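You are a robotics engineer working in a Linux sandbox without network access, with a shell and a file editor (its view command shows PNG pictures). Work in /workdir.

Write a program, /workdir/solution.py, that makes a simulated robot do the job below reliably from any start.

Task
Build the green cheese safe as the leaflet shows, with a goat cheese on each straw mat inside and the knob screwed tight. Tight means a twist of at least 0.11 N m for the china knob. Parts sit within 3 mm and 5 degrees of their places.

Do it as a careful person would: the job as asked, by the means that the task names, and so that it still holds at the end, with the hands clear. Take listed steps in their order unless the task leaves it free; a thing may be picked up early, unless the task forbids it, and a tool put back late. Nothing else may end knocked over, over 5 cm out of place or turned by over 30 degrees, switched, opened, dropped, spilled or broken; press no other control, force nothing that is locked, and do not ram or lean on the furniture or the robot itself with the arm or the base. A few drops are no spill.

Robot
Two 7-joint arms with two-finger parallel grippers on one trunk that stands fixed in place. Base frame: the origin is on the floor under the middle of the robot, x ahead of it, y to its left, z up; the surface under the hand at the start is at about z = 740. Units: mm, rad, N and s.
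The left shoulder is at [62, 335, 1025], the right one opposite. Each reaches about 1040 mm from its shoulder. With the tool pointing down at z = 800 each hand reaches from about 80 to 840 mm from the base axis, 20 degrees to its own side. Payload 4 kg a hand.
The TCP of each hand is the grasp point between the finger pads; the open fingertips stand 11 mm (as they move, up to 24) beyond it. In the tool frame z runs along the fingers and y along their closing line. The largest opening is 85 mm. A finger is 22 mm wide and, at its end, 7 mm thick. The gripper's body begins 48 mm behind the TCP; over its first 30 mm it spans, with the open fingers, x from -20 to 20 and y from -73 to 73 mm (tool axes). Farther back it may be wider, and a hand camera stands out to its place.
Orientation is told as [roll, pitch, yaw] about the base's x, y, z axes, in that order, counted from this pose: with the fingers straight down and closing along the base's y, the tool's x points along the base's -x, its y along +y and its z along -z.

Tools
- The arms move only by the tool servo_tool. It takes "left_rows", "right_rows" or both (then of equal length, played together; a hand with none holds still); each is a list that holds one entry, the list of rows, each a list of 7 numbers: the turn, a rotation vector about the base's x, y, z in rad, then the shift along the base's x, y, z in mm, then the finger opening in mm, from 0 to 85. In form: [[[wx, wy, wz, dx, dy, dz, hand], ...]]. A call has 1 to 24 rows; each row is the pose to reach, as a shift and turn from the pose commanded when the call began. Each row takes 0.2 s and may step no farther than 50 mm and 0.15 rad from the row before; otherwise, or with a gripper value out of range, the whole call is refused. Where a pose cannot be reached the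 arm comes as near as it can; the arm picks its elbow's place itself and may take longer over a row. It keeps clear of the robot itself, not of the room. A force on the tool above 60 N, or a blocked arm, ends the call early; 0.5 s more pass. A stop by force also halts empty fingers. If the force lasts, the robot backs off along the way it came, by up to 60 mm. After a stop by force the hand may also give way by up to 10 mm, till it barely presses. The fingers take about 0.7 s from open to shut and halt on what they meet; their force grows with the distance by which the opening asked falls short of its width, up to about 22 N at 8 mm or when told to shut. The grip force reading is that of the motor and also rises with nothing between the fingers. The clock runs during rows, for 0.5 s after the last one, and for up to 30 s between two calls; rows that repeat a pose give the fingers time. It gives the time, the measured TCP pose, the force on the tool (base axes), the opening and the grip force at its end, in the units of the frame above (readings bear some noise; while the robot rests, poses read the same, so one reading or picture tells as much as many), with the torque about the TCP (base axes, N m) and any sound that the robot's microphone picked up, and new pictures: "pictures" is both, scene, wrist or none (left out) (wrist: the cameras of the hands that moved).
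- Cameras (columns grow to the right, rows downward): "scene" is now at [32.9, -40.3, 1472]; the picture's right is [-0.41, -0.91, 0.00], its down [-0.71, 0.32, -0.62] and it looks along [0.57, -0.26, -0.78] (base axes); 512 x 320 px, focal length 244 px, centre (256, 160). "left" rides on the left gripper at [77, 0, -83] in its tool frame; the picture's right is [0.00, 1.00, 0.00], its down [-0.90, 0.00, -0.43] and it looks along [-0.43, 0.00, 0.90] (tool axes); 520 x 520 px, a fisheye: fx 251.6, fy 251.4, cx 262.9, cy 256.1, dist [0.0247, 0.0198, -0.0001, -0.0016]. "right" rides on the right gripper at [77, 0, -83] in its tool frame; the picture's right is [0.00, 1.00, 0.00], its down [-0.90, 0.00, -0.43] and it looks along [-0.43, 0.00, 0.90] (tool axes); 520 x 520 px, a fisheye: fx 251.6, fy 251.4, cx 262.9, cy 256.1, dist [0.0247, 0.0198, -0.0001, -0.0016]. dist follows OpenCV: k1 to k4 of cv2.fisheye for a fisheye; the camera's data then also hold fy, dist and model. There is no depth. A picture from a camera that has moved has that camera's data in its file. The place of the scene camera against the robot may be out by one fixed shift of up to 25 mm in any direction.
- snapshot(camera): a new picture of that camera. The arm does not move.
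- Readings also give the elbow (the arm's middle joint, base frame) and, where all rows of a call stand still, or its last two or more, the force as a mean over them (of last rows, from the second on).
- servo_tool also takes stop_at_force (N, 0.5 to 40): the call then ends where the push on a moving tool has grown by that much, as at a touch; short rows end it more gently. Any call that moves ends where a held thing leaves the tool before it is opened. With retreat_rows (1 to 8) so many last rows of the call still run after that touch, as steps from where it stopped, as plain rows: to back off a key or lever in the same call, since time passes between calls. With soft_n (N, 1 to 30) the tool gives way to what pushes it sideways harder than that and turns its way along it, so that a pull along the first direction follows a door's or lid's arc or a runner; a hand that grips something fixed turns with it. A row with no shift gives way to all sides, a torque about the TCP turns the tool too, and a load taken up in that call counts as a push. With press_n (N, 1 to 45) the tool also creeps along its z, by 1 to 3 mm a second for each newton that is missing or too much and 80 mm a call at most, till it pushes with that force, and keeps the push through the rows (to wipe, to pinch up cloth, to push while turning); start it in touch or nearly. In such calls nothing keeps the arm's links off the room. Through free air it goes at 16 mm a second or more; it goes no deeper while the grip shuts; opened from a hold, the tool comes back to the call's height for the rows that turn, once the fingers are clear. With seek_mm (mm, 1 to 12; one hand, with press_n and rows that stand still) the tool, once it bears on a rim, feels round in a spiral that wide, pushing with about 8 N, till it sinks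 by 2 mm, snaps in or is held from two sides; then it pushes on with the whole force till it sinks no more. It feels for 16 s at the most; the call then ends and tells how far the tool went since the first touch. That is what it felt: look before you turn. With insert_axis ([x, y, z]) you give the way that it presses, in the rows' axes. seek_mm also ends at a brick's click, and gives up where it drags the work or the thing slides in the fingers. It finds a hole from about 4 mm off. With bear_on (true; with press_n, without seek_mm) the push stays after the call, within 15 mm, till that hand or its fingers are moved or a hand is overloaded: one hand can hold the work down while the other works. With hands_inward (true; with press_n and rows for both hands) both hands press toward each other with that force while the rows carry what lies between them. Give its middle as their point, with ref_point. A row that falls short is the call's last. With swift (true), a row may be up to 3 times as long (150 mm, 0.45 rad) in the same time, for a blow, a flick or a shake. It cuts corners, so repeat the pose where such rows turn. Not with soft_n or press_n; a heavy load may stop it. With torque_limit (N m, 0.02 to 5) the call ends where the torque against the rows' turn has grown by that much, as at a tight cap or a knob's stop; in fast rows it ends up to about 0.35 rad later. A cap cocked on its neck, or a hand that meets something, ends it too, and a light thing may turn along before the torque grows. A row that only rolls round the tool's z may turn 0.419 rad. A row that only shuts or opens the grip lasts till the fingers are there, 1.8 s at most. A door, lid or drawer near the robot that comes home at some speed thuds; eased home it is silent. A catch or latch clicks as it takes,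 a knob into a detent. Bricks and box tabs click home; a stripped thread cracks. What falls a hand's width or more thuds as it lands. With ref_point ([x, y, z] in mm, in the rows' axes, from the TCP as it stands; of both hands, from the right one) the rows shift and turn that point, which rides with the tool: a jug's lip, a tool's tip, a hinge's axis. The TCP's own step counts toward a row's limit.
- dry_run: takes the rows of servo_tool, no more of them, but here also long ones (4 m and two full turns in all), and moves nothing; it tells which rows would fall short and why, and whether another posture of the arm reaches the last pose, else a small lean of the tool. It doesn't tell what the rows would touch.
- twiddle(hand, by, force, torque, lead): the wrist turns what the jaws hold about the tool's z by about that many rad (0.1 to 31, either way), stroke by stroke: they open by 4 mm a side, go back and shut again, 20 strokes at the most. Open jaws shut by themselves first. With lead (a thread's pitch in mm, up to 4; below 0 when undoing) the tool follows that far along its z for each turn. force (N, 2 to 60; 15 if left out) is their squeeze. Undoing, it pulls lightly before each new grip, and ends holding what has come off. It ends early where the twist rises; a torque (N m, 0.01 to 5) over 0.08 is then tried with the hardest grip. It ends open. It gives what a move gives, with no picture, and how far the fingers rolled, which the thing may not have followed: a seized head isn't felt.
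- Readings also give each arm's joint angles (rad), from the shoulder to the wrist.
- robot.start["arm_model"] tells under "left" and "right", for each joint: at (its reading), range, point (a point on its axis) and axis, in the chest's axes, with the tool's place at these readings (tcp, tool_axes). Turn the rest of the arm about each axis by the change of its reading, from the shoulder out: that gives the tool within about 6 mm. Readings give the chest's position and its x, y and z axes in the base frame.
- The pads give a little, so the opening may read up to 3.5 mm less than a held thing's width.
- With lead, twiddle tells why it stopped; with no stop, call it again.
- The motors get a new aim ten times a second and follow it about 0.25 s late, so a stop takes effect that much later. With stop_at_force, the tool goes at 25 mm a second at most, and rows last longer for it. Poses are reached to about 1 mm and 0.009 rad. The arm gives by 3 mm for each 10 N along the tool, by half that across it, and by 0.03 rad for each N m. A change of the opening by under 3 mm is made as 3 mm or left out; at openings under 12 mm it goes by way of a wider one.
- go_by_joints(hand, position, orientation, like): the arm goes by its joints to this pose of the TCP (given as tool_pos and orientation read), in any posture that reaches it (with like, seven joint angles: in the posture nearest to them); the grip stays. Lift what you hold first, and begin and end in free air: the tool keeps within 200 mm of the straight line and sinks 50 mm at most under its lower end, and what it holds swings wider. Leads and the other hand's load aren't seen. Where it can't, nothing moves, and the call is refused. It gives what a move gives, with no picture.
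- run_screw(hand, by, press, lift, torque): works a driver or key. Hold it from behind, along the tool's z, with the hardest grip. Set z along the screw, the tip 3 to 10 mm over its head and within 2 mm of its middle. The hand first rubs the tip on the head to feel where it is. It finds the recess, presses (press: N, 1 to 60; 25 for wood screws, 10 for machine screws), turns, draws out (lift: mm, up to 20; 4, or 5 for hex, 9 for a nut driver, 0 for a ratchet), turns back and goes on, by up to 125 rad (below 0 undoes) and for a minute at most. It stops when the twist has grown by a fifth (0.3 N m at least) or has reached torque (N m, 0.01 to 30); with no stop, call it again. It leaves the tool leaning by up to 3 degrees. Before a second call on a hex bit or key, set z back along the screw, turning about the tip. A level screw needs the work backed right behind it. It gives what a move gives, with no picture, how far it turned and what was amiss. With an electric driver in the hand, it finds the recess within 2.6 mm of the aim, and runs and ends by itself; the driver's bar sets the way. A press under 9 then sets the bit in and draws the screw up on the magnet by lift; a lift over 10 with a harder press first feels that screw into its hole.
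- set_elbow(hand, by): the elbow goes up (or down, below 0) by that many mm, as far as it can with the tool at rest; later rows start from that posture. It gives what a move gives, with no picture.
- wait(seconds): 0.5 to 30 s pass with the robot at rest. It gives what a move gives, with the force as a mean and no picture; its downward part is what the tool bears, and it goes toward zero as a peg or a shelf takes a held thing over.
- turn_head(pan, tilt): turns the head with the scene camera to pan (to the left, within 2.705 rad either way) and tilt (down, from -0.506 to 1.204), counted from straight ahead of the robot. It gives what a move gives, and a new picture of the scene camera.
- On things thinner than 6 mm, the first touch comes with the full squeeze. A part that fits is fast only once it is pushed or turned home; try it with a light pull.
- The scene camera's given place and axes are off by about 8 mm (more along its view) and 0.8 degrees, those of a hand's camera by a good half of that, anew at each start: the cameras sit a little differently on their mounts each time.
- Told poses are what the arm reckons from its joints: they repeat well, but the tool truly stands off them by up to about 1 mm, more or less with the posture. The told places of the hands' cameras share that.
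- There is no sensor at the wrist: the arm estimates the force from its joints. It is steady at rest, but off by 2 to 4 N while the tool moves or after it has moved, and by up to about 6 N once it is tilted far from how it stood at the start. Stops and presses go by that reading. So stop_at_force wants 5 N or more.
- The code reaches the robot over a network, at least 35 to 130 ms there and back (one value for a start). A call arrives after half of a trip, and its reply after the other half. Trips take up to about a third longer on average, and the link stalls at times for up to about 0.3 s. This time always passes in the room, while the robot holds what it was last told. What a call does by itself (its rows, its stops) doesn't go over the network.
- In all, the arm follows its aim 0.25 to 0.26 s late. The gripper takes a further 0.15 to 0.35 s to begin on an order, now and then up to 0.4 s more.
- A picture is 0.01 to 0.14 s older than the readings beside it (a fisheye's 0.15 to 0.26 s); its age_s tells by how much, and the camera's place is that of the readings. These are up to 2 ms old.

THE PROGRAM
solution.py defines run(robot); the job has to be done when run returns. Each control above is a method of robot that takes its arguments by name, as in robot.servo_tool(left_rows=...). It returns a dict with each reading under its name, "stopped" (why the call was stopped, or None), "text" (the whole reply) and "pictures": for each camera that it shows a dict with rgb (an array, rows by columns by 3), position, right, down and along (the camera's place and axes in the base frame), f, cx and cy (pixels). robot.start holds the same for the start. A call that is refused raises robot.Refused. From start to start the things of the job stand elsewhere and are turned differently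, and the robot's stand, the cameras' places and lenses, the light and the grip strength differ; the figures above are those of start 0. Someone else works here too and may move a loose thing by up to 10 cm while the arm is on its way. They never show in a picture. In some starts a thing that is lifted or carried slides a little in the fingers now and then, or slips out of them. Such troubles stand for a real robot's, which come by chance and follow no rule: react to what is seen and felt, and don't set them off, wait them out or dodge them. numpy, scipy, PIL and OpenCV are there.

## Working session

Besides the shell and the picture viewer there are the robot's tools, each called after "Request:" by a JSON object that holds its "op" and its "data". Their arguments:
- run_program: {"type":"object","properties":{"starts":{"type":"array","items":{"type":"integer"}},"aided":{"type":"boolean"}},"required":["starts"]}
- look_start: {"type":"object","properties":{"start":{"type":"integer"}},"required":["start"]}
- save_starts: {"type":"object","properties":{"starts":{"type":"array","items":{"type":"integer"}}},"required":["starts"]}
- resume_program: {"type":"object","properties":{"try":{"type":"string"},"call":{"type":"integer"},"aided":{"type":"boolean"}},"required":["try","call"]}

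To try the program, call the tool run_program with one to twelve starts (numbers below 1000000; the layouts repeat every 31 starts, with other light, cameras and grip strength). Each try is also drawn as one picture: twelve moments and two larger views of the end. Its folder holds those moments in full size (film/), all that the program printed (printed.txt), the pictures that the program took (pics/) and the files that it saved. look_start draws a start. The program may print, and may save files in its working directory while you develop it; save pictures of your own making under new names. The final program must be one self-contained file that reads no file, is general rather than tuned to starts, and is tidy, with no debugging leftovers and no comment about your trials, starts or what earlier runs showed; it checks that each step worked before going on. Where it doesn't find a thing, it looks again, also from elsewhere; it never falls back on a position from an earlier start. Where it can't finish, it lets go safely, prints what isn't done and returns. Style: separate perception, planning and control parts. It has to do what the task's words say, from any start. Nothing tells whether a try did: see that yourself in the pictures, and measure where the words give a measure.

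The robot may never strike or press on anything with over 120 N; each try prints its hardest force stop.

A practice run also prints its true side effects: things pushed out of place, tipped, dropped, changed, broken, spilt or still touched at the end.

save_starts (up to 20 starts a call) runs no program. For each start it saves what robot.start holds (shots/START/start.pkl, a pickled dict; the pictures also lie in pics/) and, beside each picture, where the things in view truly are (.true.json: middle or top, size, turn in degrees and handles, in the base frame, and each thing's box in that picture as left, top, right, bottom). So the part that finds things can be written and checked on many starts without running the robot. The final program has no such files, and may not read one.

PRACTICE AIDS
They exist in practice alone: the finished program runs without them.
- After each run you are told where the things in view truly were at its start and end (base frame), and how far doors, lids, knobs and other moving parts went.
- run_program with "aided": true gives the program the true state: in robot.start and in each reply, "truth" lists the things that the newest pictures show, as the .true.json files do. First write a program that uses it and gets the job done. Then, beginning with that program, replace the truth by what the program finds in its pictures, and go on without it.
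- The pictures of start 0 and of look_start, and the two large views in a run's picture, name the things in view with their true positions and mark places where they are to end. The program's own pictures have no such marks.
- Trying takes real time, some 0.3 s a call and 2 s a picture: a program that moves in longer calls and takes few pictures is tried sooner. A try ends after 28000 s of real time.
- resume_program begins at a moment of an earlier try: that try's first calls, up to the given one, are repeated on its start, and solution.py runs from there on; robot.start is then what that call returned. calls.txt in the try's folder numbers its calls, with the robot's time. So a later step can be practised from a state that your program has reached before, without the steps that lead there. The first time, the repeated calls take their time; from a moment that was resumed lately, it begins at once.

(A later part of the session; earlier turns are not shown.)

View /workdir/v/a.png

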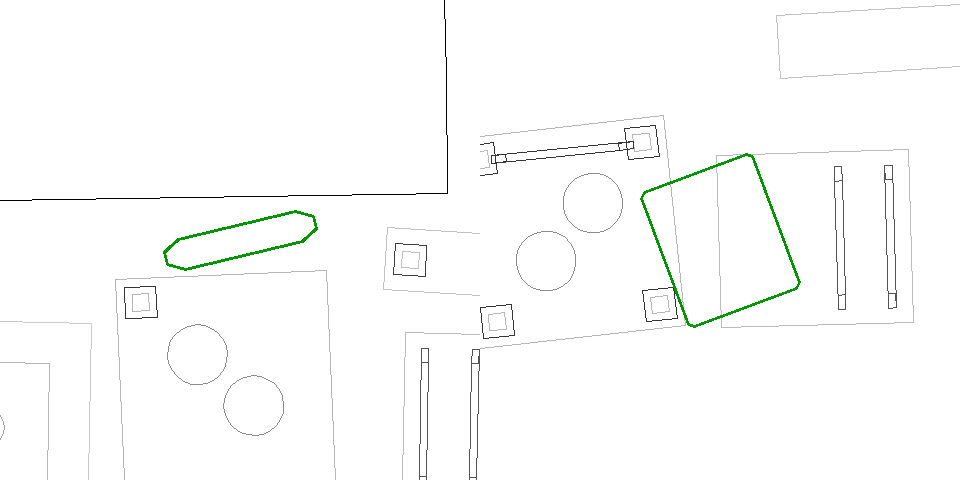

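```bash
cd /workdir && ls && wc -l src/*.py && cat src/a_head.py src/b_kit.py
```

```text
dev
lay.py
pics
runs
shots
solution.py
src
start0
v
   124 src/a_head.py
   202 src/b_kit.py
   293 src/c_view.py
    98 src/c_wide.py
   383 src/d_find.py
   277 src/e_plan.py
   143 src/e_rescue.py
   504 src/f_ctrl.py
   146 src/g_job.py
  2170 total
"""Builds the cheese safe: cheeses on the mats, posts, panels, roof, knob screwed tight.

Parts of this file: geometry, the kit, perception, planning, control, the job.
Units are mm, rad and N; poses are 4x4 matrices in the robot's base frame.
"""
import functools
import itertools
from collections import namedtuple

import cv2
import numpy as np
from scipy.spatial import ConvexHull
from scipy.spatial.transform import Rotation, Slerp


# =====================================================================================
# Geometry
# =====================================================================================

UP = np.array([0.0, 0.0, 1.0])
QUARTER = np.pi / 2
TOOL_DOWN = np.diag([-1.0, 1.0, -1.0])


def frame(place=(0, 0, 0), turn=None):
    pose = np.eye(4)
    pose[:3, 3] = place
    if turn is not None:
        pose[:3, :3] = turn
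    return pose


def spin(vector):
    return Rotation.from_rotvec(np.asarray(vector, float)).as_matrix()


def flat(x, y, z=0.0, yaw=0.0):
    """A level pose."""
    return frame((x, y, z), spin(yaw * UP))


def turned(yaw):
    return flat(0, 0, 0, yaw)


def twist(six):
    """The pose given by a shift and a rotation vector."""
    return frame(six[:3], spin(six[3:]))


def inverse(pose):
    return frame(-pose[:3, :3].T @ pose[:3, 3], pose[:3, :3].T)


def carry(pose, points):
    return np.asarray(points, float) @ pose[:3, :3].T + pose[:3, 3]


def shifted(pose, by):
    return frame(pose[:3, 3] + by, pose[:3, :3])


def raised(pose, by):
    return shifted(pose, by * UP)


def levelled(pose, z):
    return flat(*pose[:2, 3], z, yaw_of(pose))


def tool_pose(x, y, z, yaw=0.0, lean=0.0):
    """A tool that points down, but for a lean about the fingers' closing line."""
    return frame((x, y, z), spin(yaw * UP) @ spin((0, -lean, 0)) @ TOOL_DOWN)


def wrap(angle, period=2 * np.pi):
    return (angle + period / 2) % period - period / 2


def yaw_of(pose):
    return float(np.arctan2(pose[1, 0], pose[0, 0]))


def heading_of(tool):
    """The yaw of a tool, whichever way it leans."""
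    return float(np.arctan2(-tool[1, 0] - tool[0, 1], tool[1, 1] - tool[0, 0]))


def tilt_of(pose):
    return float(np.arccos(np.clip(pose[2, 2], -1, 1)))


def turn_between(start, end):
    return Rotation.from_matrix(end[:3, :3] @ start[:3, :3].T).as_rotvec()


def distance(one, other):
    """The distance of two poses as seen from above."""
    return float(np.linalg.norm(one[:2, 3] - other[:2, 3]))


def unit(vectors):
    return vectors / (np.linalg.norm(vectors, axis=-1, keepdims=True) + 1e-12)


def degrees(start, end, step):
    return np.radians(np.arange(start, end, step))


def slab(*levels):
    """Corners of stacked rectangles, each given as (height, half length, half width)."""
    return np.array([(i * a, j * b, z) for z, a, b in levels for i in (-1, 1) for j in (-1, 1)], float)


def ring(radius, z, sides=24):
    angles = np.arange(sides) * 2 * np.pi / sides
    return np.column_stack([radius * np.cos(angles), radius * np.sin(angles), np.full(sides, float(z))])


def lathe(*levels):
    """Corners of a round body, given as (height, radius) pairs."""
    return np.vstack([ring(radius, z) for z, radius in levels])


# =====================================================================================
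# The kit: sizes and outlines of its parts
# =====================================================================================

TABLE = 740.0
FLOOR_HEIGHT = 28.0
PLATE_HALF = 88.0
POST_OFFSET = 68.0
POST_BODY = 100.0
TENON = 14.0
PANEL_HEIGHT = 99.0
HOLDER_HEIGHT, RACK_HEIGHT, RACK_SEAT = 20.0, 24.0, 5.0
ROOF_PLATE, BOSS_TOP, STUD_TOP = 12.0, 45.0, 57.0
CORNERS = [(i * POST_OFFSET, j * POST_OFFSET) for i, j in ((-1, -1), (1, -1), (1, 1), (-1, 1))]

# How lightness, green against red, and blue against green rise on leaving a part's outline.
GREEN = (0.0, -1.0, 0.0)
WOOD = (0.0, 0.0, 1.0)
WHITE = (0.0, -0.3, -1.0)
PALE = (-0.4, -1.0, 0.0)
DARK = (0.5, 0.0, 0.0)
UNSEEN = (0.0, 0.0, 0.0)

# An edge is cut into runs: middle, half span, the two faces' normals, outward side, cue, sharpness.
MIDDLE, SPAN, FACE_A, FACE_B, OUTWARD, CUE = (slice(k, k + 3) for k in range(0, 18, 3))
SHARP = 18
RUN_LENGTH = 7.0


def edge_runs(start, end, face_a, face_b, outward, cue, sharp):
    count = max(1, int(round(np.linalg.norm(end - start) / RUN_LENGTH)))
    step = (end - start) / count
    return [np.r_[start + step * (k + 0.5), step * 0.35, face_a, face_b, outward, cue, sharp] for k in range(count)]


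class Shape:
    """Convex solids, and the edges by which they and their markings show in a picture."""

    def __init__(self, runs=(), solids=()):
        self.runs = np.array(runs, float).reshape(-1, SHARP + 1)
        self.solids = list(solids)

    @classmethod
    def solid(cls, corners, cue, creases=False):
        hull = ConvexHull(corners)
        planes, runs = hull.equations, []
        for one, others in enumerate(hull.neighbors):
            for other in others:
                a, b = planes[one, :3], planes[other, :3]
                if other > one and a @ b < 0.9999 and any(cue):
                    ends = hull.points[np.intersect1d(hull.simplices[one], hull.simplices[other])]
                    runs += edge_runs(*ends, a, b, unit(a + b), cue, creases and a @ b < 0.8)
        return cls(runs, [(np.unique(planes.round(5) + 0.0, axis=0), hull.points[hull.vertices])])

    @classmethod
    def marking(cls, outline, cue):
        """A level figure whose corners run anticlockwise."""
        runs = []
        for start, end in zip(outline, np.roll(outline, -1, axis=0)):
            runs += edge_runs(start, end, UP, -UP, unit(np.cross(end - start, UP)), cue, False)
        return cls(runs)

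    def __add__(self, other):
        return Shape(np.vstack([self.runs, other.runs]), self.solids + other.solids)

    @property
    def corners(self):
        return np.vstack([corners for _, corners in self.solids])

    @property
    def middle(self):
        return (self.corners.min(axis=0) + self.corners.max(axis=0)) / 2

    def at(self, pose):
        turn, runs = pose[:3, :3], self.runs.copy()
        runs[:, MIDDLE] = carry(pose, runs[:, MIDDLE])
        for part in (SPAN, FACE_A, FACE_B, OUTWARD):
            runs[:, part] = runs[:, part] @ turn.T
        return Shape(runs, [(planes @ inverse(pose), carry(pose, corners)) for planes, corners in self.solids])

    def uncued(self):
        """The same shape, to be known by any contrast along its edges."""
        runs = self.runs.copy()
        runs[:, CUE] = 0
        return Shape(runs, self.solids)

    def unseen(self):
        """The same bodies as a mere hindrance to the view."""
        return Shape((), self.solids)


def hole(x, y, z, half_x, half_y):
    return Shape.marking(slab((z, half_x, half_y))[[0, 2, 3, 1]] + (x, y, 0), DARK)


def join(shapes):
    return sum(shapes, Shape())


def window_frame(outer, half, low, high, depth):
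    """A flat solid in the x-z plane with an oblong window through it."""
    rim, runs, bars = np.array([(-half, 0, low), (half, 0, low), (half, 0, high), (-half, 0, high)]), [], []
    for start, end in zip(rim, np.roll(rim, -1, axis=0)):
        inward, faces = np.cross(unit(end - start), (0, 1, 0)), np.array([(0, -1, 0), (0, 1, 0)])
        for face in faces:
            runs += edge_runs(start + depth * face, end + depth * face, face, inward, unit(face + inward), GREEN, True)
        beyond = outer[(outer - start) @ inward < 0]
        bars += Shape.solid(np.vstack([beyond, start + depth * faces, end + depth * faces]), UNSEEN).solids
    return Shape(np.vstack([Shape.solid(outer, GREEN, True).runs, runs]), bars)


def plate(height, half_hole):
    return (Shape.solid(slab((0, PLATE_HALF, PLATE_HALF), (height, PLATE_HALF, PLATE_HALF)), GREEN, True)
            + join(hole(x, y, height, half_hole, half_hole) for x, y in CORNERS))


# Each thing has its origin in the middle of the face on which it rests. A post's is in its lower
# shoulder, and its grooves face +x and +y. The leaflet's is in its front foot, and it leans toward +x.
FLOOR = plate(FLOOR_HEIGHT, 7.3)
CHEESE = Shape.solid(lathe((0, 20.5), (5, 25), (27, 25), (32, 20.5)), WHITE)
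POST = (Shape.solid(slab((0, 13, 13), (POST_BODY, 13, 13)), WOOD, True)
        + Shape.solid(slab((POST_BODY, 7, 7), (POST_BODY + 10, 7, 7), (POST_BODY + TENON, 5, 5)), WOOD)
        + Shape.solid(slab((-TENON, 5, 5), (0, 7, 7)), UNSEEN))
PANEL = window_frame(slab((0, 56, 1.7), (4, 59.5, 3), (95, 59.5, 3), (PANEL_HEIGHT, 56, 1.7)), 47.5, 12, 87, 3)
ROOF = (plate(ROOF_PLATE, 8.0) + Shape.solid(slab((ROOF_PLATE, 54, 54), (29, 20, 20)), UNSEEN)
        + Shape.solid(lathe((29, 17), (BOSS_TOP, 17)), WOOD)
        + Shape.solid(lathe((BOSS_TOP, 3), (STUD_TOP, 3)), UNSEEN))
KNOB = (Shape.solid(lathe((15, 15), (18, 16.5), (28, 16.5), (34, 11.3)), WHITE)
        + Shape.solid(lathe((0, 11.5), (15, 11.5)), UNSEEN))
LEAFLET = Shape.solid(slab((0, 96, 210), (265, 2, 210)) + (96, 0, 0), WHITE)

POST_SLOTS = [flat(0, y, HOLDER_HEIGHT) for y in (-87, -29, 29, 87)]
PANEL_SLOTS = [flat(0, y, RACK_SEAT) for y in (-63, -21, 21, 63)]
HOLDER = (Shape.solid(slab((0, 26, 108), (HOLDER_HEIGHT, 26, 108)), PALE, True)
          + join(hole(0, slot[1, 3], HOLDER_HEIGHT, 8, 8) for slot in POST_SLOTS))
RACK = (Shape.solid(slab((0, 72, 80), (RACK_HEIGHT, 72, 80)), PALE, True)
        + join(hole(0, slot[1, 3], RACK_HEIGHT, 60.5, 3.5) for slot in PANEL_SLOTS))

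SHAPES = {"roof": ROOF, "floor": FLOOR, "rack": RACK, "holder": HOLDER, "leaflet": LEAFLET,
          "cheese": CHEESE, "knob": KNOB, "post": POST, "panel": PANEL}
ROUND = ("cheese", "knob")
REVERSIBLE = ("cheese", "post", "panel")


def likenesses(name):
    """The changes of a part's frame by which it may stand either way up."""
    over = frame(2 * SHAPES[name].middle * UP, spin((np.pi, 0, 0)))
    return [np.eye(4), over] if name in REVERSIBLE else [np.eye(4)]


# The parts' places on the floor, and the knob's on the roof.
MAT_PLACES = [flat(22 * side, 22 * side, FLOOR_HEIGHT) for side in (-1, 1)]
POST_PLACES = [turned(k * QUARTER) @ flat(-POST_OFFSET, -POST_OFFSET, FLOOR_HEIGHT) for k in range(4)]
PANEL_PLACES = [turned(k * QUARTER) @ flat(0, -POST_OFFSET, FLOOR_HEIGHT) for k in range(4)]
ROOF_PLACE = flat(0, 0, FLOOR_HEIGHT + POST_BODY)
KNOB_PLACE = flat(0, 0, BOSS_TOP)


def skin(corners, spacing):
    """Points all over a convex solid."""
    hull = ConvexHull(corners)
    points = [hull.points[hull.vertices]]
    for triangle in hull.points[hull.simplices]:
        count = int(np.linalg.norm(triangle - np.roll(triangle, 1, axis=0), axis=1).max() / spacing) + 1
        shares = [(i, j, count - i - j) for i in range(count + 1) for j in range(count + 1 - i)]
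        points.append(shares @ triangle / count)
    points = np.vstack(points)
    _, firsts = np.unique(np.round(points / spacing), axis=0, return_index=True)
    return points[np.union1d(firsts, np.arange(len(hull.vertices)))]


@functools.lru_cache(None)
def part_skin(name, spacing=7):
    solids = [PANEL.corners] if name == "panel" else [corners for _, corners in SHAPES[name].solids]
    return np.vstack([skin(corners, spacing) for corners in solids])


class Relief:
    """The heights of bodies on the table, as a map."""
    CORNER, CELL, SIZE = np.array([200.0, -800.0]), 2.0, (450, 800)

    def __init__(self, shape):
        heights = np.full(self.SIZE, TABLE, np.float32)
        for planes, corners in shape.solids:
            (x0, y0), (x1, y1) = self.cells(corners.min(axis=0)), self.cells(corners.max(axis=0)) + 1
            places = np.moveaxis(np.mgrid[x0:x1, y0:y1], 0, -1) * self.CELL + self.CORNER
            upward = np.where(np.abs(planes[:, 2]) < 1e-6, 1e-6, planes[:, 2])
            levels = -(places @ planes[:, :2].T + planes[:, 3]) / upward
            top, bottom = levels[..., upward > 0].min(axis=-1), levels[..., upward < 0].max(axis=-1)
            heights[x0:x1, y0:y1] = np.maximum(heights[x0:x1, y0:y1], np.where(top >= bottom, top, TABLE))
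        self.maps = {0: heights}

    def cells(self, points):
        return np.clip(np.round((points[..., :2] - self.CORNER) / self.CELL).astype(int), 0, np.array(self.SIZE) - 1)

    def depth(self, points, margin):
        """How far a set of points would have to rise to be over all bodies, grown sideways by the margin."""
        if margin not in self.maps:
            disc = cv2.getStructuringElement(cv2.MORPH_ELLIPSE, (2 * int(abs(margin) / self.CELL) + 1,) * 2)
            self.maps[margin] = (cv2.dilate if margin > 0 else cv2.erode)(self.maps[0], disc)
        cells = self.cells(points)
        return np.max(self.maps[margin][cells[..., 0], cells[..., 1]] - points[..., 2], axis=-1)
```

```bash
cd /workdir && cat src/f_ctrl.py
```

```text
# =====================================================================================
# Control
# =====================================================================================

WIDE_OPEN, NEARLY_SHUT = 85.0, 14.0
CALL_ROWS = 22
EMPTY_STEP, LOADED_STEP, SLOW_STEP, CREEP_STEP = 45.0, 28.0, 5.0, 1.2
USUAL_JOINTS = [-0.5, 0.44, -0.74, 1.54, 0.3, 1.28, 2.71]


class Hitch(Exception):
    """A step did not go as planned; it may be tried again after a new look."""


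class Hand(Body):
    """A gripper with its camera. `aim` is the opening last asked of it, `thing` what it holds,
    `watched` the site on which its camera is trained."""

    def __init__(self, name, side):
        super().__init__(name)
        self.arm, self.mount = Arm(side), np.zeros(6)
        self.aim, self.thing, self.watched = WIDE_OPEN, None, None
        self.opening = self.squeeze = self.joints = None

    def read(self, reply):
        turn = Rotation.from_euler("xyz", reply[f"{self.name}_orientation"]).as_matrix()
        self.place = frame(reply[f"{self.name}_tool_pos"], turn @ TOOL_DOWN)
        self.opening, self.squeeze = reply[f"{self.name}_gripper_width"], reply[f"{self.name}_finger_force"]
        self.joints = reply[f"{self.name}_joint angles"]

    def station(self, x, y, z, yaw=0.0, lean=0.0):
        """A pose given for the left hand, mirrored for the right one."""
        return tool_pose(x, self.arm.side * y, z, self.arm.side * yaw, lean)

    def rows(self, poses):
        rows, last = [], np.zeros(3)
        for pose in poses:
            turn = turn_between(self.pose, pose)
            if turn @ last < -1:
                turn *= 1 - 2 * np.pi / np.linalg.norm(turn)
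            rows.append([*map(float, turn), *map(float, pose[:3, 3] - self.pose[:3, 3]), float(self.aim)])
            last = turn
        return [rows]


class Rig:
    """The robot's two hands, moved by poses."""

    def __init__(self, robot):
        self.robot, self.hands = robot, [Hand("left", 1), Hand("right", -1)]
        self.take(robot.start)

    def take(self, reply):
        self.reply = reply
        for hand in self.hands:
            hand.read(reply)
        return reply

    def view(self, hand):
        """What the hand's camera showed at the end of the last call."""
        blocks = [carry(each.pose, block) for each in self.hands for block in gripper_blocks(each.opening)]
        return View(self.reply["pictures"][hand.name], blocks, hand.mount)

    def look(self, hands):
        self.follow({hand: [] for hand in hands}, look=True)
        return [self.view(hand) for hand in hands]

    def can_follow(self, hand, legs):
        poses = [pose for leg in legs for pose in paced(leg, 200, 0.9)][:24]
        try:
            reply = self.robot.dry_run(**{f"{hand.name}_rows": hand.rows(poses)})
        except self.robot.Refused as refusal:
            note("dry refused", refusal)  #DEV
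            return True
        note("dry", hand.name, len(poses), reply["text"][:300] if reply.get(f"{hand.name} hand would fall short") else "ok")  #DEV
        return not reply.get(f"{hand.name} hand would fall short")

    def play(self, paths, look=False, **options):
        """Runs each hand through its poses; tells whether they got to the end unstopped."""
        count = max(map(len, paths.values())) + 2 * look
        paths = {hand: path + (path[-1:] or [hand.pose]) * (count - len(path)) for hand, path in paths.items()}
        for first in range(0, count, CALL_ROWS):
            rows = {f"{hand.name}_rows": hand.rows(path[first:first + CALL_ROWS]) for hand, path in paths.items()}
            pictures = {"pictures": "wrist"} if look and first + CALL_ROWS >= count else {}
            reply = self.take(self.robot.servo_tool(**rows, **pictures, **options))
            self.notice_loss()
            if "out of reach" in reply["text"]:
                note("short", reply["text"][-400:])  #DEV
                raise Hitch("a pose was out of reach")
            if reply["stopped"]:
                note("stopped", reply["stopped"][:75])  #DEV
                return False
        return True

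    def notice_loss(self):
        """Opens a hand from which the part is gone, lest it catch hold of something else."""
        for hand in self.hands:
            thing = hand.thing
            if thing and ("left the tool" in (self.reply["stopped"] or "")
                          or hand.opening < HOLDS[thing.name].width - 4):
                hand.thing = None
                thing.lose()
                self.fingers(hand, HOLDS[thing.name].opening)
                raise Hitch(f"the {thing.name} slipped out of the hand")

    def follow(self, paths, look=False):
        if not self.play(paths, look):
            raise Hitch(self.reply["stopped"])

    def straight(self, hand, pose, step=LOADED_STEP, look=False):
        self.follow({hand: paced([hand.pose, pose], step)}, look)

    def feel(self, hand, poses, force, step=SLOW_STEP):
        """Moves slowly through the poses till the hand meets a force; tells whether it went all the way."""
        path = [pose for leg in zip([hand.pose] + poses, poses) for pose in paced(leg, step, 0.03)]
        return self.play({hand: path}, stop_at_force=force)

    def seek(self, hand):
        """Feels round for the hole on whose rim the held part stands."""
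        self.play({hand: [hand.pose] * 3}, press_n=11, seek_mm=4, insert_axis=[0, 0, -1])

    def fingers(self, hand, *openings):
        rows = [[0.0] * 6 + [float(opening)] for opening in openings]
        hand.aim = openings[-1]
        self.take(self.robot.servo_tool(**{f"{hand.name}_rows": [rows]}))

    def unwind(self, hand, pose):
        """Brings an arm whose wrist or shoulder stands the other way round into its usual posture."""
        if hand.joints[1] < 0 or hand.joints[6] < 0:
            self.straight(hand, pose, EMPTY_STEP)
            angles = Rotation.from_matrix(pose[:3, :3] @ TOOL_DOWN).as_euler("xyz")
            self.take(self.robot.go_by_joints(hand=hand.name, position=pose[:3, 3].tolist(),
                                              orientation=angles.tolist(), like=USUAL_JOINTS))
            note("unwound", hand.name, hand.joints, self.reply["stopped"])  #DEV


# Stations (x, y, z, yaw, lean) from which the hands' cameras see the table, and at which an idle hand waits.
OVERVIEW = [(500, 330, 1010, 0.15, 0), (580, 300, 985, 0.15, 0.3), (540, 125, 990, 0, 0)]
TURNED_VIEWS = [(520, 200, 960, 1.6, 0), (490, 170, 960, 2.9, 0)]
FURTHER_VIEWS = [(600, 440, 985, 0.3, 0.35), (430, 200, 1010, 0, 0), (600, 130, 985, 0, 0.2)]
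WAITING = (420, 440, 1040, 0.4, 0)
CHEESE_SQUEEZE = (1.0, 5.5)
SEATED, IN_PLACE, KNOB_ON_STUD = 3.0, 2.2, 10.0
INSERT_LOOKS, FOUND = 12, 0.64
KNOB_TORQUE, KNOB_PITCH = 0.16, 1.0


def in_place(pose, place):
    return distance(pose, place) < IN_PLACE and abs(pose[2, 3] - place[2, 3]) < IN_PLACE


class Worker:
    """The skills: looking, taking, setting in, drawing the floor near, screwing."""

    def __init__(self, robot):
        self.rig, self.room = Rig(robot), Room()
        self.hands = self.rig.hands
        self.planner = Planner(self.room, self.hands, self.can_follow)

    def other(self, hand):
        return self.hands[1 - self.hands.index(hand)]

    def way(self, hand, pose, opening=None):
        legs = self.planner.way(hand, pose, opening or hand.aim)
        if not legs:
            raise Hitch(f"the {hand.name} hand has no free way")
        return legs

    def travel(self, ways, opening=None, look=False):
        """Takes hands along their ways."""
        paths = {}
        for hand, legs in ways.items():
            paths[hand] = [pose for leg in legs for pose in paced(leg, LOADED_STEP if hand.thing else EMPTY_STEP)]
            hand.aim, hand.watched = opening or hand.aim, None
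        self.rig.follow(paths, look)

    def stand_by(self, hands):
        ways = {hand: self.way(hand, hand.station(*WAITING))
                for hand in hands if distance(hand.pose, hand.station(*WAITING)) > 30}
        if ways:
            self.travel(ways)

    def make_room(self, hand, legs):
        """Sends the other hand aside, unless it is watching and clear of this way."""
        other = self.other(hand)
        if other.watched is None or not all(hand.arm.clear_of(pose, other.pose) for leg in legs for pose in leg):
            self.stand_by([other])

    def can_follow(self, hand, legs):
        self.make_room(hand, legs)
        return self.rig.can_follow(hand, legs)

    def go(self, hand, pose, opening=None, look=False):
        legs = self.way(hand, pose, opening)
        self.make_room(hand, legs)
        self.travel({hand: legs}, opening, look)

    def watch(self, hand, site):
        """Brings the other hand to where it sees a site from the side."""
        watcher = self.other(hand)
        if watcher.watched is None or distance(watcher.watched, site) > 25:
            for pose in watcher.arm.lookouts(site):
                legs = watcher.arm.clear_of(pose, hand.pose) and self.planner.way(watcher, pose, NEARLY_SHUT)
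                if legs and self.rig.can_follow(watcher, legs):
                    self.travel({watcher: legs}, NEARLY_SHUT)
                    watcher.watched = site
                    return
            raise Hitch(f"the {watcher.name} hand finds no place from which to watch")

    def tour(self, stations):
        """The views of the empty hands from these stations."""
        self.stand_by([hand for hand in self.hands if hand.thing])
        hands, views = [hand for hand in self.hands if not hand.thing], []
        for station in stations:
            ways = {hand: self.way(hand, hand.station(*station), WIDE_OPEN) for hand in hands}
            self.travel(ways, WIDE_OPEN, look=True)
            views += [self.rig.view(hand) for hand in hands]
        return views

    def circle(self, spot):
        """Views from all round a spot on the table, as far as the empty hands reach."""
        target, views = np.r_[spot[:2, 3], TABLE + 20], {}
        for hand in [hand for hand in self.hands if not hand.thing]:
            for sixth in hand.arm.side * np.arange(6) % 6:
                tool = hand.arm.overhead(carry(flat(*target, sixth * np.pi / 3), (140, 0, 290)), target)
                legs = sixth not in views and tool is not None and self.planner.way(hand, tool, WIDE_OPEN)
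                if legs and self.can_follow(hand, legs):
                    self.travel({hand: legs}, WIDE_OPEN, look=True)
                    views[sixth] = self.rig.view(hand)
        return list(views.values())

    def hunt(self, thing, overview):
        """Looks closely for a part where it was last seen, then wherever the pictures hint at it."""
        spot, room = thing.last_seen, self.room
        for last in (False, False, True):
            if spot is None:
                spot = room.hunt(thing, overview, flat(570, 0, TABLE), (130, 260)).pose
            views = self.circle(spot)
            fit = room.hunt(thing, views if len(views) > 3 else views + overview, spot, (50, 110))
            if fit.quality > FOUND and (last or distance(fit.pose, spot) < 150):
                return room.found(thing, fit.pose)
            spot = fit.pose if fit.quality > FOUND else None

    def survey(self, views=None):
        """Finds all things anew, looking from elsewhere too for those that don't show."""
        views, room = views or self.tour(OVERVIEW), self.room
        for thing in room.things:
            if thing.upset and not thing.bearer:
                thing.lose()
        if any(thing.last_seen is None for thing in room.update(views)):
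            further = self.tour(FURTHER_VIEWS)
            if room.update(further + views):
                room.update(further + self.tour(OVERVIEW))
        for thing in room.things:
            if thing.name in HOLDS and thing.place is None:
                self.hunt(thing, views)
        note("survey", [thing.name for thing in room.things if not thing.known], self.room)  #DEV

    def get_ready(self):
        """Measures the cameras' mounts on the roof and the floor, and finds the things."""
        for hand in self.hands:
            self.rig.unwind(hand, hand.station(*WAITING))
        for stations in (OVERVIEW, OVERVIEW[::-1], FURTHER_VIEWS):
            views = self.tour(stations + TURNED_VIEWS)
            plates = self.room.find_plates(views)
            if all([calibrate([view for view in views if view.mount is hand.mount], plates) for hand in self.hands]):
                break
        self.survey(views)

    def look_at(self, thing, view):
        """The thing's pose as the view has it."""
        seen = self.room.sight(thing, view)
        if seen is None:
            raise Hitch(f"the {thing.root.name} is not where it was")
        return seen

    def locate(self, thing, views):
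        """Measures where a thing is, in the first of these near views that shows it."""
        for view in views:
            seen = self.look_at(thing.bearer or thing, view)
            if not thing.bearer or self.room.settle(thing, view, seen):
                note("located", thing)  #DEV
                return
        bearer = thing.bearer
        thing.lose()
        raise Hitch(f"the {thing.name} does not show on the {bearer.name}")

    def approach(self, hand, thing, grip):
        """Brings the open hand over a thing and looks at it."""
        hold = HOLDS[thing.name]
        self.go(hand, raised(thing.pose @ grip, hold.rise), hold.opening, look=True)
        self.locate(thing, [self.rig.view(hand)])

    def reach_round(self, hand, thing, start, tool):
        """Feels the open fingers from the start to their place at a thing."""
        if not self.rig.feel(hand, [start, tool], 10):
            self.give_up(hand, start, tool, f"the fingers met something on their way to the {thing.name}")

    def give_up(self, hand, start, tool, why):
        self.planner.failed.append(tool)
        self.rig.straight(hand, start, 10)
        raise Hitch(why)

    def shut(self, hand, thing):
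        if thing.name == "cheese":
            self.pinch(hand, HOLDS["cheese"].width)
        else:
            self.rig.fingers(hand, 0)
        note("gripped", hand.opening, hand.squeeze)  #DEV

    def grasp(self, hand, thing, grip):
        hold = HOLDS[thing.name]
        self.approach(hand, thing, grip)
        tool = thing.pose @ grip
        self.reach_round(hand, thing, raised(tool, hold.rise), tool)
        self.shut(hand, thing)
        if abs(hand.opening - hold.width) > 3:
            self.rig.fingers(hand, hold.opening)
            self.give_up(hand, raised(tool, hold.rise), tool, f"the fingers did not shut on the {thing.name}")

    def pinch(self, hand, width):
        """Shuts by small steps on something soft, just so far that it is held and not dented."""
        aim = width - 1.1
        for _ in range(5):
            self.rig.fingers(hand, aim + 6.4, aim + 3.2, aim, aim, aim, aim)
            note("pinch", aim, hand.opening, hand.squeeze, self.rig.reply["stopped"])  #DEV
            if not self.rig.reply["stopped"]:
                if CHEESE_SQUEEZE[0] <= hand.squeeze <= CHEESE_SQUEEZE[1]:
                    return
                aim += 0.5 if hand.squeeze > CHEESE_SQUEEZE[1] else -0.5
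            self.rig.fingers(hand, width + 10)

    def take(self, hand, thing, grip):
        self.grasp(hand, thing, grip)
        hand.thing, thing.built, thing.seats = thing, False, [(thing.bearer, thing.place)]
        thing.put(thing.pose, hand)
        self.rig.straight(hand, raised(hand.pose, 22), 7)

    def pick_up(self, thing, rescue):
        """Takes a fallen part, which is then bound for the rescue's place."""
        hand, clasp, hold = rescue.hand, rescue.clasp, HOLDS[thing.name]
        tool = rescue.pose @ clasp.tool
        start = backed(tool, RUN_UP)
        self.go(hand, start, clasp.opening)
        self.reach_round(hand, thing, start, tool)
        self.shut(hand, thing)
        if hand.opening > hold.width - 3:
            self.rig.feel(hand, [raised(tool, clasp.lift)], 20)
        note("picked", hand.opening, hand.squeeze, hand.pose[:3, 3] - tool[:3, 3])  #DEV
        if abs(hand.opening - hold.width) > 3:
            self.rig.feel(hand, [tool], 6)
            self.rig.fingers(hand, clasp.opening)
            self.give_up(hand, backed(hand.pose, RUN_UP), tool, f"the fingers got no hold on the {thing.name}")
        hand.thing, thing.bearer, thing.place = thing, hand, inverse(clasp.grip)
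        thing.seats = [(rescue.bearer, rescue.place)]

    def bring(self, hand, bearer, place, look=False):
        """Carries the held part to over a place on the bearer, or on the table."""
        thing = hand.thing
        thing.seats = thing.seats[:1] + [(bearer, place)]
        over = raised(bearer.pose @ place if bearer else place, HOLDS[thing.name].hover)
        self.go(hand, over @ inverse(thing.place), look=look)

    def lay(self, hand, bearer, place):
        """Sets the held part down on the bearer, or on the table, by the hand's own view, and lets it go."""
        thing, hover, tool = hand.thing, HOLDS[hand.thing.name].hover, None
        self.bring(hand, bearer, place, look=bool(bearer))
        for _ in range(4):
            goal = self.look_at(bearer, self.rig.view(hand)) @ place if bearer else place
            last, tool = tool, (levelled(goal, goal[2, 3]) if bearer else goal) @ inverse(thing.place)
            if last is not None and distance(last, tool) < 2.5:
                return self.let_go(hand, bearer, place)
            lifted = [] if last is None else [raised(hand.pose, hover)]
            self.rig.feel(hand, lifted + [raised(tool, hover), raised(tool, 0.5 + thing.upset)], 7)
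            if bearer:
                self.rig.look([hand])
        raise Hitch(f"the {bearer.name} does not stay in its place")

    def sight_held(self, hand, base, doubt):
        """Measures the held part against its base with both hands' cameras; tells what does not show."""
        for _ in range(2):
            missed = self.room.sight_held(hand.thing, base, self.rig.look([hand, self.other(hand)]), doubt)
            if not missed:
                break
        return missed

    def insert(self, hand, bearer, place):
        """Lowers the held part into its place, looking between the stages; begins anew where it catches."""
        thing, hold, rig = hand.thing, HOLDS[hand.thing.name], self.rig
        hold = hold._replace(mouth=RACK_HEIGHT - RACK_SEAT) if bearer is self.room.rack else hold
        self.bring(hand, bearer, place)
        self.watch(hand, levelled(bearer.pose @ place, TABLE) if bearer is thing.stand else bearer.root.pose)
        before, catches = np.inf, 0
        for look in range(INSERT_LOOKS):
            missed = self.sight_held(hand, bearer.root, 2 if thing.upset and not look else 1)
            goal = bearer.pose @ place
            tool, height = goal @ inverse(thing.place), thing.pose[2, 3] - goal[2, 3]
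            if missed and height > hold.mouth - 2:
                raise Hitch(f"the {missed.name} does not show where it should")
            misfit = distance(goal, thing.pose) + 50 * np.linalg.norm(turn_between(goal, thing.pose))
            note("insert", thing.name, (inverse(goal) @ thing.pose)[:3, 3], turn_between(goal, thing.pose), rig.reply[hand.name + "_contact_force"])  #DEV
            if height < (KNOB_ON_STUD if thing is self.room.knob else SEATED) and distance(goal, thing.pose) < 3:
                return
            if height > hold.mouth + 3 and misfit > 5:
                rig.straight(hand, raised(tool, max(height, hold.mouth + 10)), SLOW_STEP)
            elif height > hold.mouth + 3:
                entered = (rig.feel(hand, [raised(tool, height), raised(tool, hold.mouth + 4)], 9)
                           and rig.feel(hand, [raised(tool, hold.mouth - 15.5)], 9, CREEP_STEP))
                if entered and bearer is self.room.rack:
                    return
            elif height < min(hold.mouth - 6, before - 2):
                rig.feel(hand, [raised(tool, -1.5)], 11, SLOW_STEP if height > 15 else CREEP_STEP)
                if thing.name == "panel" and thing.pose[2, 3] - goal[2, 3] < hold.mouth / 4:
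                    return
            else:
                catches += 1
                note("CAUGHT", thing.name, catches)  #DEV
                if catches % 3 == 2 and thing.name in ("post", "knob"):
                    rig.seek(hand)
                else:
                    rig.straight(hand, raised(hand.pose, hold.mouth + 12 - height), 8)
            before = height
        raise Hitch(f"the {thing.name} does not go in")

    def let_go(self, hand, bearer, place):
        """Opens the hand and backs it off."""
        thing, hold = hand.thing, HOLDS[hand.thing.name]
        hand.thing, thing.bearer, thing.place, thing.upset = None, bearer, place, tilt_of(place) > 0.1
        self.rig.fingers(hand, hold.opening)
        self.rig.straight(hand, raised(hand.pose, hold.rise), 20)

    def put_back(self, hand):
        """Returns the held part to its stand, or to the table."""
        thing = hand.thing
        bearer, place = thing.seats[0]
        if bearer and bearer is thing.stand:
            self.insert(hand, bearer, place)
            self.let_go(hand, bearer, place)
        else:
            self.lay(hand, bearer, place)

    def recover(self, thing):
        """Brings a fallen part back to its stand, or upright on the table."""
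        if not thing.bearer:
            rescuer = Rescuer.homeward(self.planner, thing)
            rescue = rescuer.plan() or thing.name not in ("panel", "roof") and rescuer.halfway().plan()
            if not rescue:
                raise Hitch(f"no hand gets at the fallen {thing.name}")
            note("rescue", rescue.hand.name, rescue.cost, "slope", np.degrees(np.pi - tilt_of(rescue.pose @ rescue.clasp.tool)), "lean", np.degrees(np.pi - tilt_of(rescue.clasp.grip)), "skew", np.degrees(np.linalg.norm(turn_between(rescue.clasp.grip, rescue.clasp.tool))), rescue.clasp.grip[:3, 3], rescue.clasp.opening)  #DEV
            self.pick_up(thing, rescue)
        self.put_back(thing.bearer)
        self.survey(self.tour(OVERVIEW + TURNED_VIEWS * (thing.name == "post")))

    def check(self, hand, thing):
        """Measures where a part that was let go has come to rest."""
        watchers = [other for other in self.hands if other.watched is not None]
        self.locate(thing, self.rig.look(watchers + [hand]))

    def draw_near(self, post):
        """Slides the floor within reach by a post that stands in it, with the fingers closing along the pull."""
        shift, hold = self.planner.pull(), HOLDS["post"]
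        note("pull", shift, self.planner.shortfall(self.room.floor.pose))  #DEV
        options = []
        for hand in self.hands:
            grips = stances(hand.arm, "post", post.pose, self.planner.relief(post), hold.rise, upright=True)
            for (yaw, _), (cost, _) in grips.items():
                grip = tool_pose(0, 0, hold.height - 10, yaw)
                tool = post.pose @ grip
                if abs(tool[:3, 1] @ shift) > 15 and hand.arm.slack(raised(shifted(tool, shift), hold.rise)) > 0:
                    options.append((cost + distance(hand.pose, tool) / 100, hand, grip))
        if options:
            _, hand, grip = min(options, key=lambda option: option[0])
            self.stand_by([self.other(hand)])
            self.grasp(hand, post, grip)
            start = hand.pose
            self.rig.feel(hand, [shifted(start, shift + 7 * unit(shift)), shifted(start, shift + 2 * unit(shift))], 14)
            self.rig.fingers(hand, hold.opening)
            self.room.floor.put(shifted(self.room.floor.pose, (hand.pose - start)[:3, 3] * (1, 1, 0)))
            self.rig.straight(hand, raised(hand.pose, hold.rise + 10), 20)
            self.check(hand, post)
            post.built = any(in_place(post.place, place) for place in POST_PLACES)

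    def screw(self, hand):
        """Turns the knob down on its stud till it sits on the roof and holds the torque; tells whether it does."""
        knob, roof, hold = self.room.knob, self.room.roof, HOLDS["knob"]
        pose, hand.thing = knob.pose, None
        knob.put(pose, roof)
        rises = 0
        for _ in range(10):
            reply = self.rig.take(self.rig.robot.twiddle(hand=hand.name, by=12.5, force=20, lead=KNOB_PITCH,
                                                         torque=KNOB_TORQUE))
            note("twiddle", reply["stopped"], reply.get("fingers rolled"), reply.get("strokes"), hand.pose[:3, 3], tilt_of(hand.pose), hand.opening)  #DEV
            rose, hand.aim = "twist" in (reply["stopped"] or ""), hold.opening
            rises = rises + 1 if rose and (not rises or reply["fingers rolled"] < 0.5) else int(rose)
            view, = self.rig.look([hand])
            knob.place = flat(0, 0, knob.place[2, 3] - (0 if rose else 2 * KNOB_PITCH))
            self.room.settle(knob, view, self.look_at(roof, view), (0.5, 0.5, 3, 0, 0, 0))
            note("knob", knob.place[:3, 3], knob)  #DEV
            if rises >= 2:
                break
            grip = raised(roof.pose, max(BOSS_TOP, knob.place[2, 3]) + hold.height)
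            self.rig.straight(hand, tool_pose(*grip[:3, 3], hand.arm.heading(hand.pose)[0]))
        self.rig.straight(hand, raised(hand.pose, hold.rise), 20)
        return rises >= 2 and knob.place[2, 3] < BOSS_TOP + 3
```

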